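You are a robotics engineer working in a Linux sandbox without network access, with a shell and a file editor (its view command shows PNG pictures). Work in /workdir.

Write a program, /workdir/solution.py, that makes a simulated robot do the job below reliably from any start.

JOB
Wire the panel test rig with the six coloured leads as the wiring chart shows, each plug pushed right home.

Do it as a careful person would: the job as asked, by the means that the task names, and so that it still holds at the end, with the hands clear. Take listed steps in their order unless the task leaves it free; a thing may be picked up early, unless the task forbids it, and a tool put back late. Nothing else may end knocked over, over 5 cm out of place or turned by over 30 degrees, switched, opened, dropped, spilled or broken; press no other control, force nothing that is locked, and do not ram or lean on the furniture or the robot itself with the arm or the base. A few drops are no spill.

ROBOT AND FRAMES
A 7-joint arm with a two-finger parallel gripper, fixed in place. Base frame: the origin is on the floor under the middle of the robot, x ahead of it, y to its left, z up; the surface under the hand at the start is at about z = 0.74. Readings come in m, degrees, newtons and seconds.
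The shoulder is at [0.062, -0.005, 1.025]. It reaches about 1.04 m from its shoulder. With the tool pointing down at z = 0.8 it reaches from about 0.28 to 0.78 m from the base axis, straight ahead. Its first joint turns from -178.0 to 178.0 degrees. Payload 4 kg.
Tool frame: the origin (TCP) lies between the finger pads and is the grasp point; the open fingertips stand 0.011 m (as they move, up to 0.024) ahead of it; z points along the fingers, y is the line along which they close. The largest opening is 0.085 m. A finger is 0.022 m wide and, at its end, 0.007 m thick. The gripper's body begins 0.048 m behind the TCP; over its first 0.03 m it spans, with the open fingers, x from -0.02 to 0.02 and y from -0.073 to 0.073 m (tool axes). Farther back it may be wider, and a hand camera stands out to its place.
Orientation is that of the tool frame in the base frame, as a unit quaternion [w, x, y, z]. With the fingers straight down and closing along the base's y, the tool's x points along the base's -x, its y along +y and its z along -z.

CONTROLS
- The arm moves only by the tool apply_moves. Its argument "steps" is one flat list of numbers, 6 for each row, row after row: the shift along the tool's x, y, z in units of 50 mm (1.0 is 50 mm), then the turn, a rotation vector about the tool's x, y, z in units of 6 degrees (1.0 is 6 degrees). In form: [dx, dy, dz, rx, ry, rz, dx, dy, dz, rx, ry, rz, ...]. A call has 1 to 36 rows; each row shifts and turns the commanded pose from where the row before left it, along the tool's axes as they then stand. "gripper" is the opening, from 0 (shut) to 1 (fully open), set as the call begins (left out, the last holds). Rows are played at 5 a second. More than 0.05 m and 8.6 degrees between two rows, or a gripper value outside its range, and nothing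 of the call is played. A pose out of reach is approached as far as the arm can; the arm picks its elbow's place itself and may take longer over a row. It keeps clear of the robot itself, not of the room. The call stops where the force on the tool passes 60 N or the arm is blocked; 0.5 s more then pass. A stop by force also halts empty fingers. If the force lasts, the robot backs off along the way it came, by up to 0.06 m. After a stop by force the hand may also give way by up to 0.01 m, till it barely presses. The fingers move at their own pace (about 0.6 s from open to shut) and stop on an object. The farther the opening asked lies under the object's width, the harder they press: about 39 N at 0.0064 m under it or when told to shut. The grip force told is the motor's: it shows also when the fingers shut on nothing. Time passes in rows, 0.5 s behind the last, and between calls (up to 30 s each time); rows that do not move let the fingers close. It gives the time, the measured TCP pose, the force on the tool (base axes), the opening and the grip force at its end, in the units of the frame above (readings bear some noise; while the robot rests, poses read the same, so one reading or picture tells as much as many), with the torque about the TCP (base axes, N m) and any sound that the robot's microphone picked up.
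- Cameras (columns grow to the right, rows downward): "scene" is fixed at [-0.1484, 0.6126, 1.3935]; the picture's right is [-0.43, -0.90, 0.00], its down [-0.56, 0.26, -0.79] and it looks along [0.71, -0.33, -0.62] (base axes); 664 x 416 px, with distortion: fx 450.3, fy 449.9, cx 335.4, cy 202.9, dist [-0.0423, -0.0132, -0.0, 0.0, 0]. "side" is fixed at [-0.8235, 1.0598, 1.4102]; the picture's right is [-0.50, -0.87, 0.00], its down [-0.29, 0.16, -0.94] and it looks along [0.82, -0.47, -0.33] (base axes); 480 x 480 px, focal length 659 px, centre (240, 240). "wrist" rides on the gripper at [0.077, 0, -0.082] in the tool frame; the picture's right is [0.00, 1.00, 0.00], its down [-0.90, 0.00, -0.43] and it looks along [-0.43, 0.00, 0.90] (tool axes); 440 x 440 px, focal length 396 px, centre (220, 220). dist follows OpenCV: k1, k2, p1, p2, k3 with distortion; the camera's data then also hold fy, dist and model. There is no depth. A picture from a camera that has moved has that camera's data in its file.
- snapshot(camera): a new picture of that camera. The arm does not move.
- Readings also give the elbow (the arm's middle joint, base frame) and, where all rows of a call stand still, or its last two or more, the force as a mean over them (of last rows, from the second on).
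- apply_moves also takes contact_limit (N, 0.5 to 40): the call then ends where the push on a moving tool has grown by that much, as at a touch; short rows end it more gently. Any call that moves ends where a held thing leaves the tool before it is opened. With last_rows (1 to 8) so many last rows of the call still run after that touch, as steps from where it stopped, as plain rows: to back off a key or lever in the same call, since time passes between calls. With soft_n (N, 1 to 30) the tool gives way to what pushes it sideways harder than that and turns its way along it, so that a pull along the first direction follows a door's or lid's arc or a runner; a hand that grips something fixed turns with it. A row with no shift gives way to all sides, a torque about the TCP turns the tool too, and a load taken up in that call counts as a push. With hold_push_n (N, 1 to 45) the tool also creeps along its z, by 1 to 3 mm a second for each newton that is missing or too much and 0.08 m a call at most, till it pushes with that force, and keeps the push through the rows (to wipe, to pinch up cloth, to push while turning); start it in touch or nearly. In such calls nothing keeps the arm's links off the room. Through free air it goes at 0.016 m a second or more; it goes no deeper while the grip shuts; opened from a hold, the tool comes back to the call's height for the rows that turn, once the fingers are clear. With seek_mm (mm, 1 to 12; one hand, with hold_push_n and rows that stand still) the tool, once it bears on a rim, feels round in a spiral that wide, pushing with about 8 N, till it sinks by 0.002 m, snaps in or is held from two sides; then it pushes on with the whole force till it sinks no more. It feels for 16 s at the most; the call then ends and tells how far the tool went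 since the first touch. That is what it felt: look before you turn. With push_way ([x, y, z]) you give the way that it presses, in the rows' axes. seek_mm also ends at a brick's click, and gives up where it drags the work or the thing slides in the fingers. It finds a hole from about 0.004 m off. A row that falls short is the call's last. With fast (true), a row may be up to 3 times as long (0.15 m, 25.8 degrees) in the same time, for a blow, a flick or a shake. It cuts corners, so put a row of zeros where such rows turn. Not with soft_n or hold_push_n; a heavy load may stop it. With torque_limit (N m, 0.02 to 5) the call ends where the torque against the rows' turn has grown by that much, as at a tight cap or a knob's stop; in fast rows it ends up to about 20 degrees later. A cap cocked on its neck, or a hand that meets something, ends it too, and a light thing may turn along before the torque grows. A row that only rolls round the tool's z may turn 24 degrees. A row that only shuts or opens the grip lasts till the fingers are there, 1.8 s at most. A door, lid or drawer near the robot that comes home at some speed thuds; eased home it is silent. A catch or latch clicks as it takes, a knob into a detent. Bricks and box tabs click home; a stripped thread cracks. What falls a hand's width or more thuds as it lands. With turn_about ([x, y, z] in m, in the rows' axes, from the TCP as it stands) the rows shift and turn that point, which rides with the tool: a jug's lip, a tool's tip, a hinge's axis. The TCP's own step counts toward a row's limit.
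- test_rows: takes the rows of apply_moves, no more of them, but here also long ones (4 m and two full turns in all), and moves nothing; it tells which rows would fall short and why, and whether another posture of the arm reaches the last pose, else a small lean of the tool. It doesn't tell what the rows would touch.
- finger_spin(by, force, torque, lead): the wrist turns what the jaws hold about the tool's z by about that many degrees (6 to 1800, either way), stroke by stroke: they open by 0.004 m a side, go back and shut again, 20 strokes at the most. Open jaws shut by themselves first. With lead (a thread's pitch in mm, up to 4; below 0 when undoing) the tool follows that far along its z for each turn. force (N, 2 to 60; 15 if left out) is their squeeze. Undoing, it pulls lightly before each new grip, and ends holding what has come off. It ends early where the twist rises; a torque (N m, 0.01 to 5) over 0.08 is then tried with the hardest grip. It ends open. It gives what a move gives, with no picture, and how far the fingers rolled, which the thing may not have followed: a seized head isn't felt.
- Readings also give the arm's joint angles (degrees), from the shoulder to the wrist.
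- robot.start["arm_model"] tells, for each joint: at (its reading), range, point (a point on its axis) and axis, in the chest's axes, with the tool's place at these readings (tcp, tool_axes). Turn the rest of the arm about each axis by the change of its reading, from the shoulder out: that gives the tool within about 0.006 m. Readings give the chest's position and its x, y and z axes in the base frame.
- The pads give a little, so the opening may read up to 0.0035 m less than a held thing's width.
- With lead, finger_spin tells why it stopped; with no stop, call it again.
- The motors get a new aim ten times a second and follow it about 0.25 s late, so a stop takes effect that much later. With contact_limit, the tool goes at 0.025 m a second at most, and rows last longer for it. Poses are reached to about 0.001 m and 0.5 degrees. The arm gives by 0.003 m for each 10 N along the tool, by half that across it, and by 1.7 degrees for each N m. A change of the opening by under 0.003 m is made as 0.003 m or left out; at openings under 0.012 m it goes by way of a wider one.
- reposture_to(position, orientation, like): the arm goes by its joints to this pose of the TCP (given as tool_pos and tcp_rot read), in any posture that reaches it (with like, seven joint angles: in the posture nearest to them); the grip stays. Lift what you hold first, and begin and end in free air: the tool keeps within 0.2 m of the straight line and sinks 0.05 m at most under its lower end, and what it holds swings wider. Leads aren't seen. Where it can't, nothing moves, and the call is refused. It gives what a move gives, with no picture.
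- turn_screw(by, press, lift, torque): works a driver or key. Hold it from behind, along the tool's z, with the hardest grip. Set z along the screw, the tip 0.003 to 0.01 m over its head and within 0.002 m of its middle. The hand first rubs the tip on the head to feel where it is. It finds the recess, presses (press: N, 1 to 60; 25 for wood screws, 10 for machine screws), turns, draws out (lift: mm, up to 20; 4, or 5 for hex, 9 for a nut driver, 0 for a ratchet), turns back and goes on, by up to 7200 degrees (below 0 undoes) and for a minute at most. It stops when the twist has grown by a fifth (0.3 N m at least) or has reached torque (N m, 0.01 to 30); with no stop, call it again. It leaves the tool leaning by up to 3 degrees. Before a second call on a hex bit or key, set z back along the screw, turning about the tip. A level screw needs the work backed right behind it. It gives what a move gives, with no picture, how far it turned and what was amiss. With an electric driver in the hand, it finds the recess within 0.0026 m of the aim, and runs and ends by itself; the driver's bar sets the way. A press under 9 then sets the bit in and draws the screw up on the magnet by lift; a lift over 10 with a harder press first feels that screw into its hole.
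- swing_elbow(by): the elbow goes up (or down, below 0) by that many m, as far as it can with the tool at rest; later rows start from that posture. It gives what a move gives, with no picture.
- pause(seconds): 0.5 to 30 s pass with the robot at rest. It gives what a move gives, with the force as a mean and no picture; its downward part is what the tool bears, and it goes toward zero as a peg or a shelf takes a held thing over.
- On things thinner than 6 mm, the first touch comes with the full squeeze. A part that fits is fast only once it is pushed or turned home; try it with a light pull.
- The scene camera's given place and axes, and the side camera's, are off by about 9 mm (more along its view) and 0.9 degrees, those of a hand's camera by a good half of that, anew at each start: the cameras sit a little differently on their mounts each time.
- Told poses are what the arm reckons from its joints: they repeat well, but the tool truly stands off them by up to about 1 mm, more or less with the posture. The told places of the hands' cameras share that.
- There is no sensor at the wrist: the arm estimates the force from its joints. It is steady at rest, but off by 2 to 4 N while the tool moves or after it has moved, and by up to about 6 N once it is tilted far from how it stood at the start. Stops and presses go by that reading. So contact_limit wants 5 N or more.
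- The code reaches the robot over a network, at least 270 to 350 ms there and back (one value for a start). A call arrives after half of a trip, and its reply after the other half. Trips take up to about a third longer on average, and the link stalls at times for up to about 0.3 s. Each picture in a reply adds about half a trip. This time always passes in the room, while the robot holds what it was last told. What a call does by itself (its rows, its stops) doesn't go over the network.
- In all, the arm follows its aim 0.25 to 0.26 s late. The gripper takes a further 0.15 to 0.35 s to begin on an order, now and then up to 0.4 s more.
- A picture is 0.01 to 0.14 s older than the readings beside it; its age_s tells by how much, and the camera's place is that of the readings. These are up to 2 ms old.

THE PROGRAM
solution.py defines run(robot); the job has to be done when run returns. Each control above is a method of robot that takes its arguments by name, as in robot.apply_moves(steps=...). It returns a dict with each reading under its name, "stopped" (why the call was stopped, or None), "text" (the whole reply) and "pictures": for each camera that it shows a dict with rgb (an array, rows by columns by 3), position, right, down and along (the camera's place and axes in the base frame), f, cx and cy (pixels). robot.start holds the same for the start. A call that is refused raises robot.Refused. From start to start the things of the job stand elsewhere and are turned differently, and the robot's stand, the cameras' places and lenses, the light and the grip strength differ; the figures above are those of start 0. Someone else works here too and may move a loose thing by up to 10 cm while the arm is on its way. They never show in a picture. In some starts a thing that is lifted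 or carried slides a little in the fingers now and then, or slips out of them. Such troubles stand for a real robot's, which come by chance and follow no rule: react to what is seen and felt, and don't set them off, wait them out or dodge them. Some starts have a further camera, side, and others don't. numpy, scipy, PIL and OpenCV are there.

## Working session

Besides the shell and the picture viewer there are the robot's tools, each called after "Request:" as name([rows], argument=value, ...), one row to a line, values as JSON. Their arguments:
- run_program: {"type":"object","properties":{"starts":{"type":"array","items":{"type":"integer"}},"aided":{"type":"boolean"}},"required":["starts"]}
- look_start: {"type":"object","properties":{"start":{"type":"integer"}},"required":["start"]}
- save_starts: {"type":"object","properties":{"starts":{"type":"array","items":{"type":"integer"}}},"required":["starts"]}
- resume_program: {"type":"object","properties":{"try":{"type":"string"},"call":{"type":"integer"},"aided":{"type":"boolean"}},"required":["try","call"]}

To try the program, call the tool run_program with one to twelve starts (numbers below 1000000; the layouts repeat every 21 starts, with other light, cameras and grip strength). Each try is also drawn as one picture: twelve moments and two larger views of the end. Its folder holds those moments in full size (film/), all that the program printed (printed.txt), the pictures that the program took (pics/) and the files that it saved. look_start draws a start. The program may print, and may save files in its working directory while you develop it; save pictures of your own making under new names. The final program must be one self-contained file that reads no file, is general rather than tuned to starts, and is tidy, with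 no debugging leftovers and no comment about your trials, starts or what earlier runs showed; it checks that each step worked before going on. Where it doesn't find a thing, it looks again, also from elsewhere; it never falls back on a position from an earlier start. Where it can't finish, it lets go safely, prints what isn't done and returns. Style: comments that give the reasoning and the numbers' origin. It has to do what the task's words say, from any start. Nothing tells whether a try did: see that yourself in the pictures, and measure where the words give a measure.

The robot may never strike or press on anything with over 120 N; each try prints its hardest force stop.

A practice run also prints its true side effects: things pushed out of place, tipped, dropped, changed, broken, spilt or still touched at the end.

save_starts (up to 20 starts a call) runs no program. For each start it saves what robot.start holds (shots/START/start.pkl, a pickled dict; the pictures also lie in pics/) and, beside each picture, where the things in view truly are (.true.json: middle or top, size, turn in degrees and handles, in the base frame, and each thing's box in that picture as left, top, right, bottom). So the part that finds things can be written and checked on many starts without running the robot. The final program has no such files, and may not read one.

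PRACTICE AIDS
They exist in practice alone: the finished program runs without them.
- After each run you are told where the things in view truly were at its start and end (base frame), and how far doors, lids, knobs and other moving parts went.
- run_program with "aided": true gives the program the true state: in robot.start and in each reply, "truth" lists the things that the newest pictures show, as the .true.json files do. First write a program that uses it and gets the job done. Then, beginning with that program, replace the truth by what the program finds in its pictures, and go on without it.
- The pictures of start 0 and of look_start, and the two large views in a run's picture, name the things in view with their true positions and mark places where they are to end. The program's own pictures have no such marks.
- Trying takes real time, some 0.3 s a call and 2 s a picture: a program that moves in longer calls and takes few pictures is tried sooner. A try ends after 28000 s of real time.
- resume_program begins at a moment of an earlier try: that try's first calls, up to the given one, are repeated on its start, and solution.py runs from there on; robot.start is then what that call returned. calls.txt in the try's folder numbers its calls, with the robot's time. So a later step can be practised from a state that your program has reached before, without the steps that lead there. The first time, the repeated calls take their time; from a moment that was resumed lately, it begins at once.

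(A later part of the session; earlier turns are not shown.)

View /workdir/v/slip024.png

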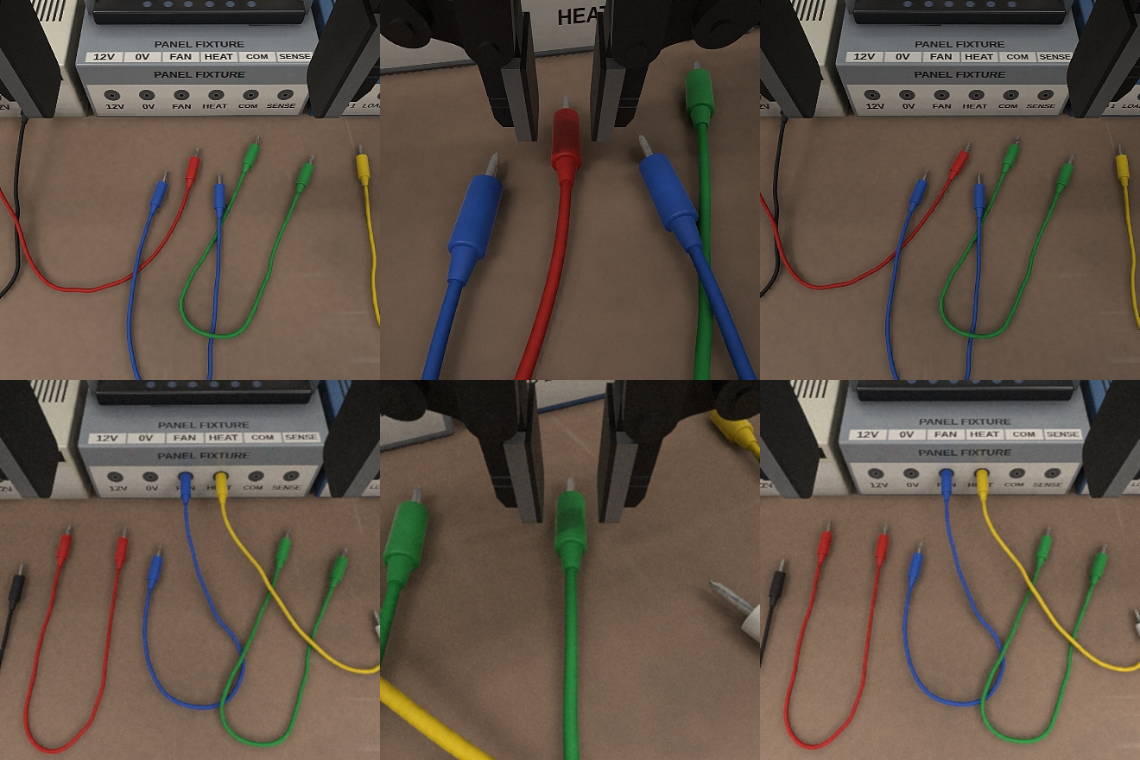

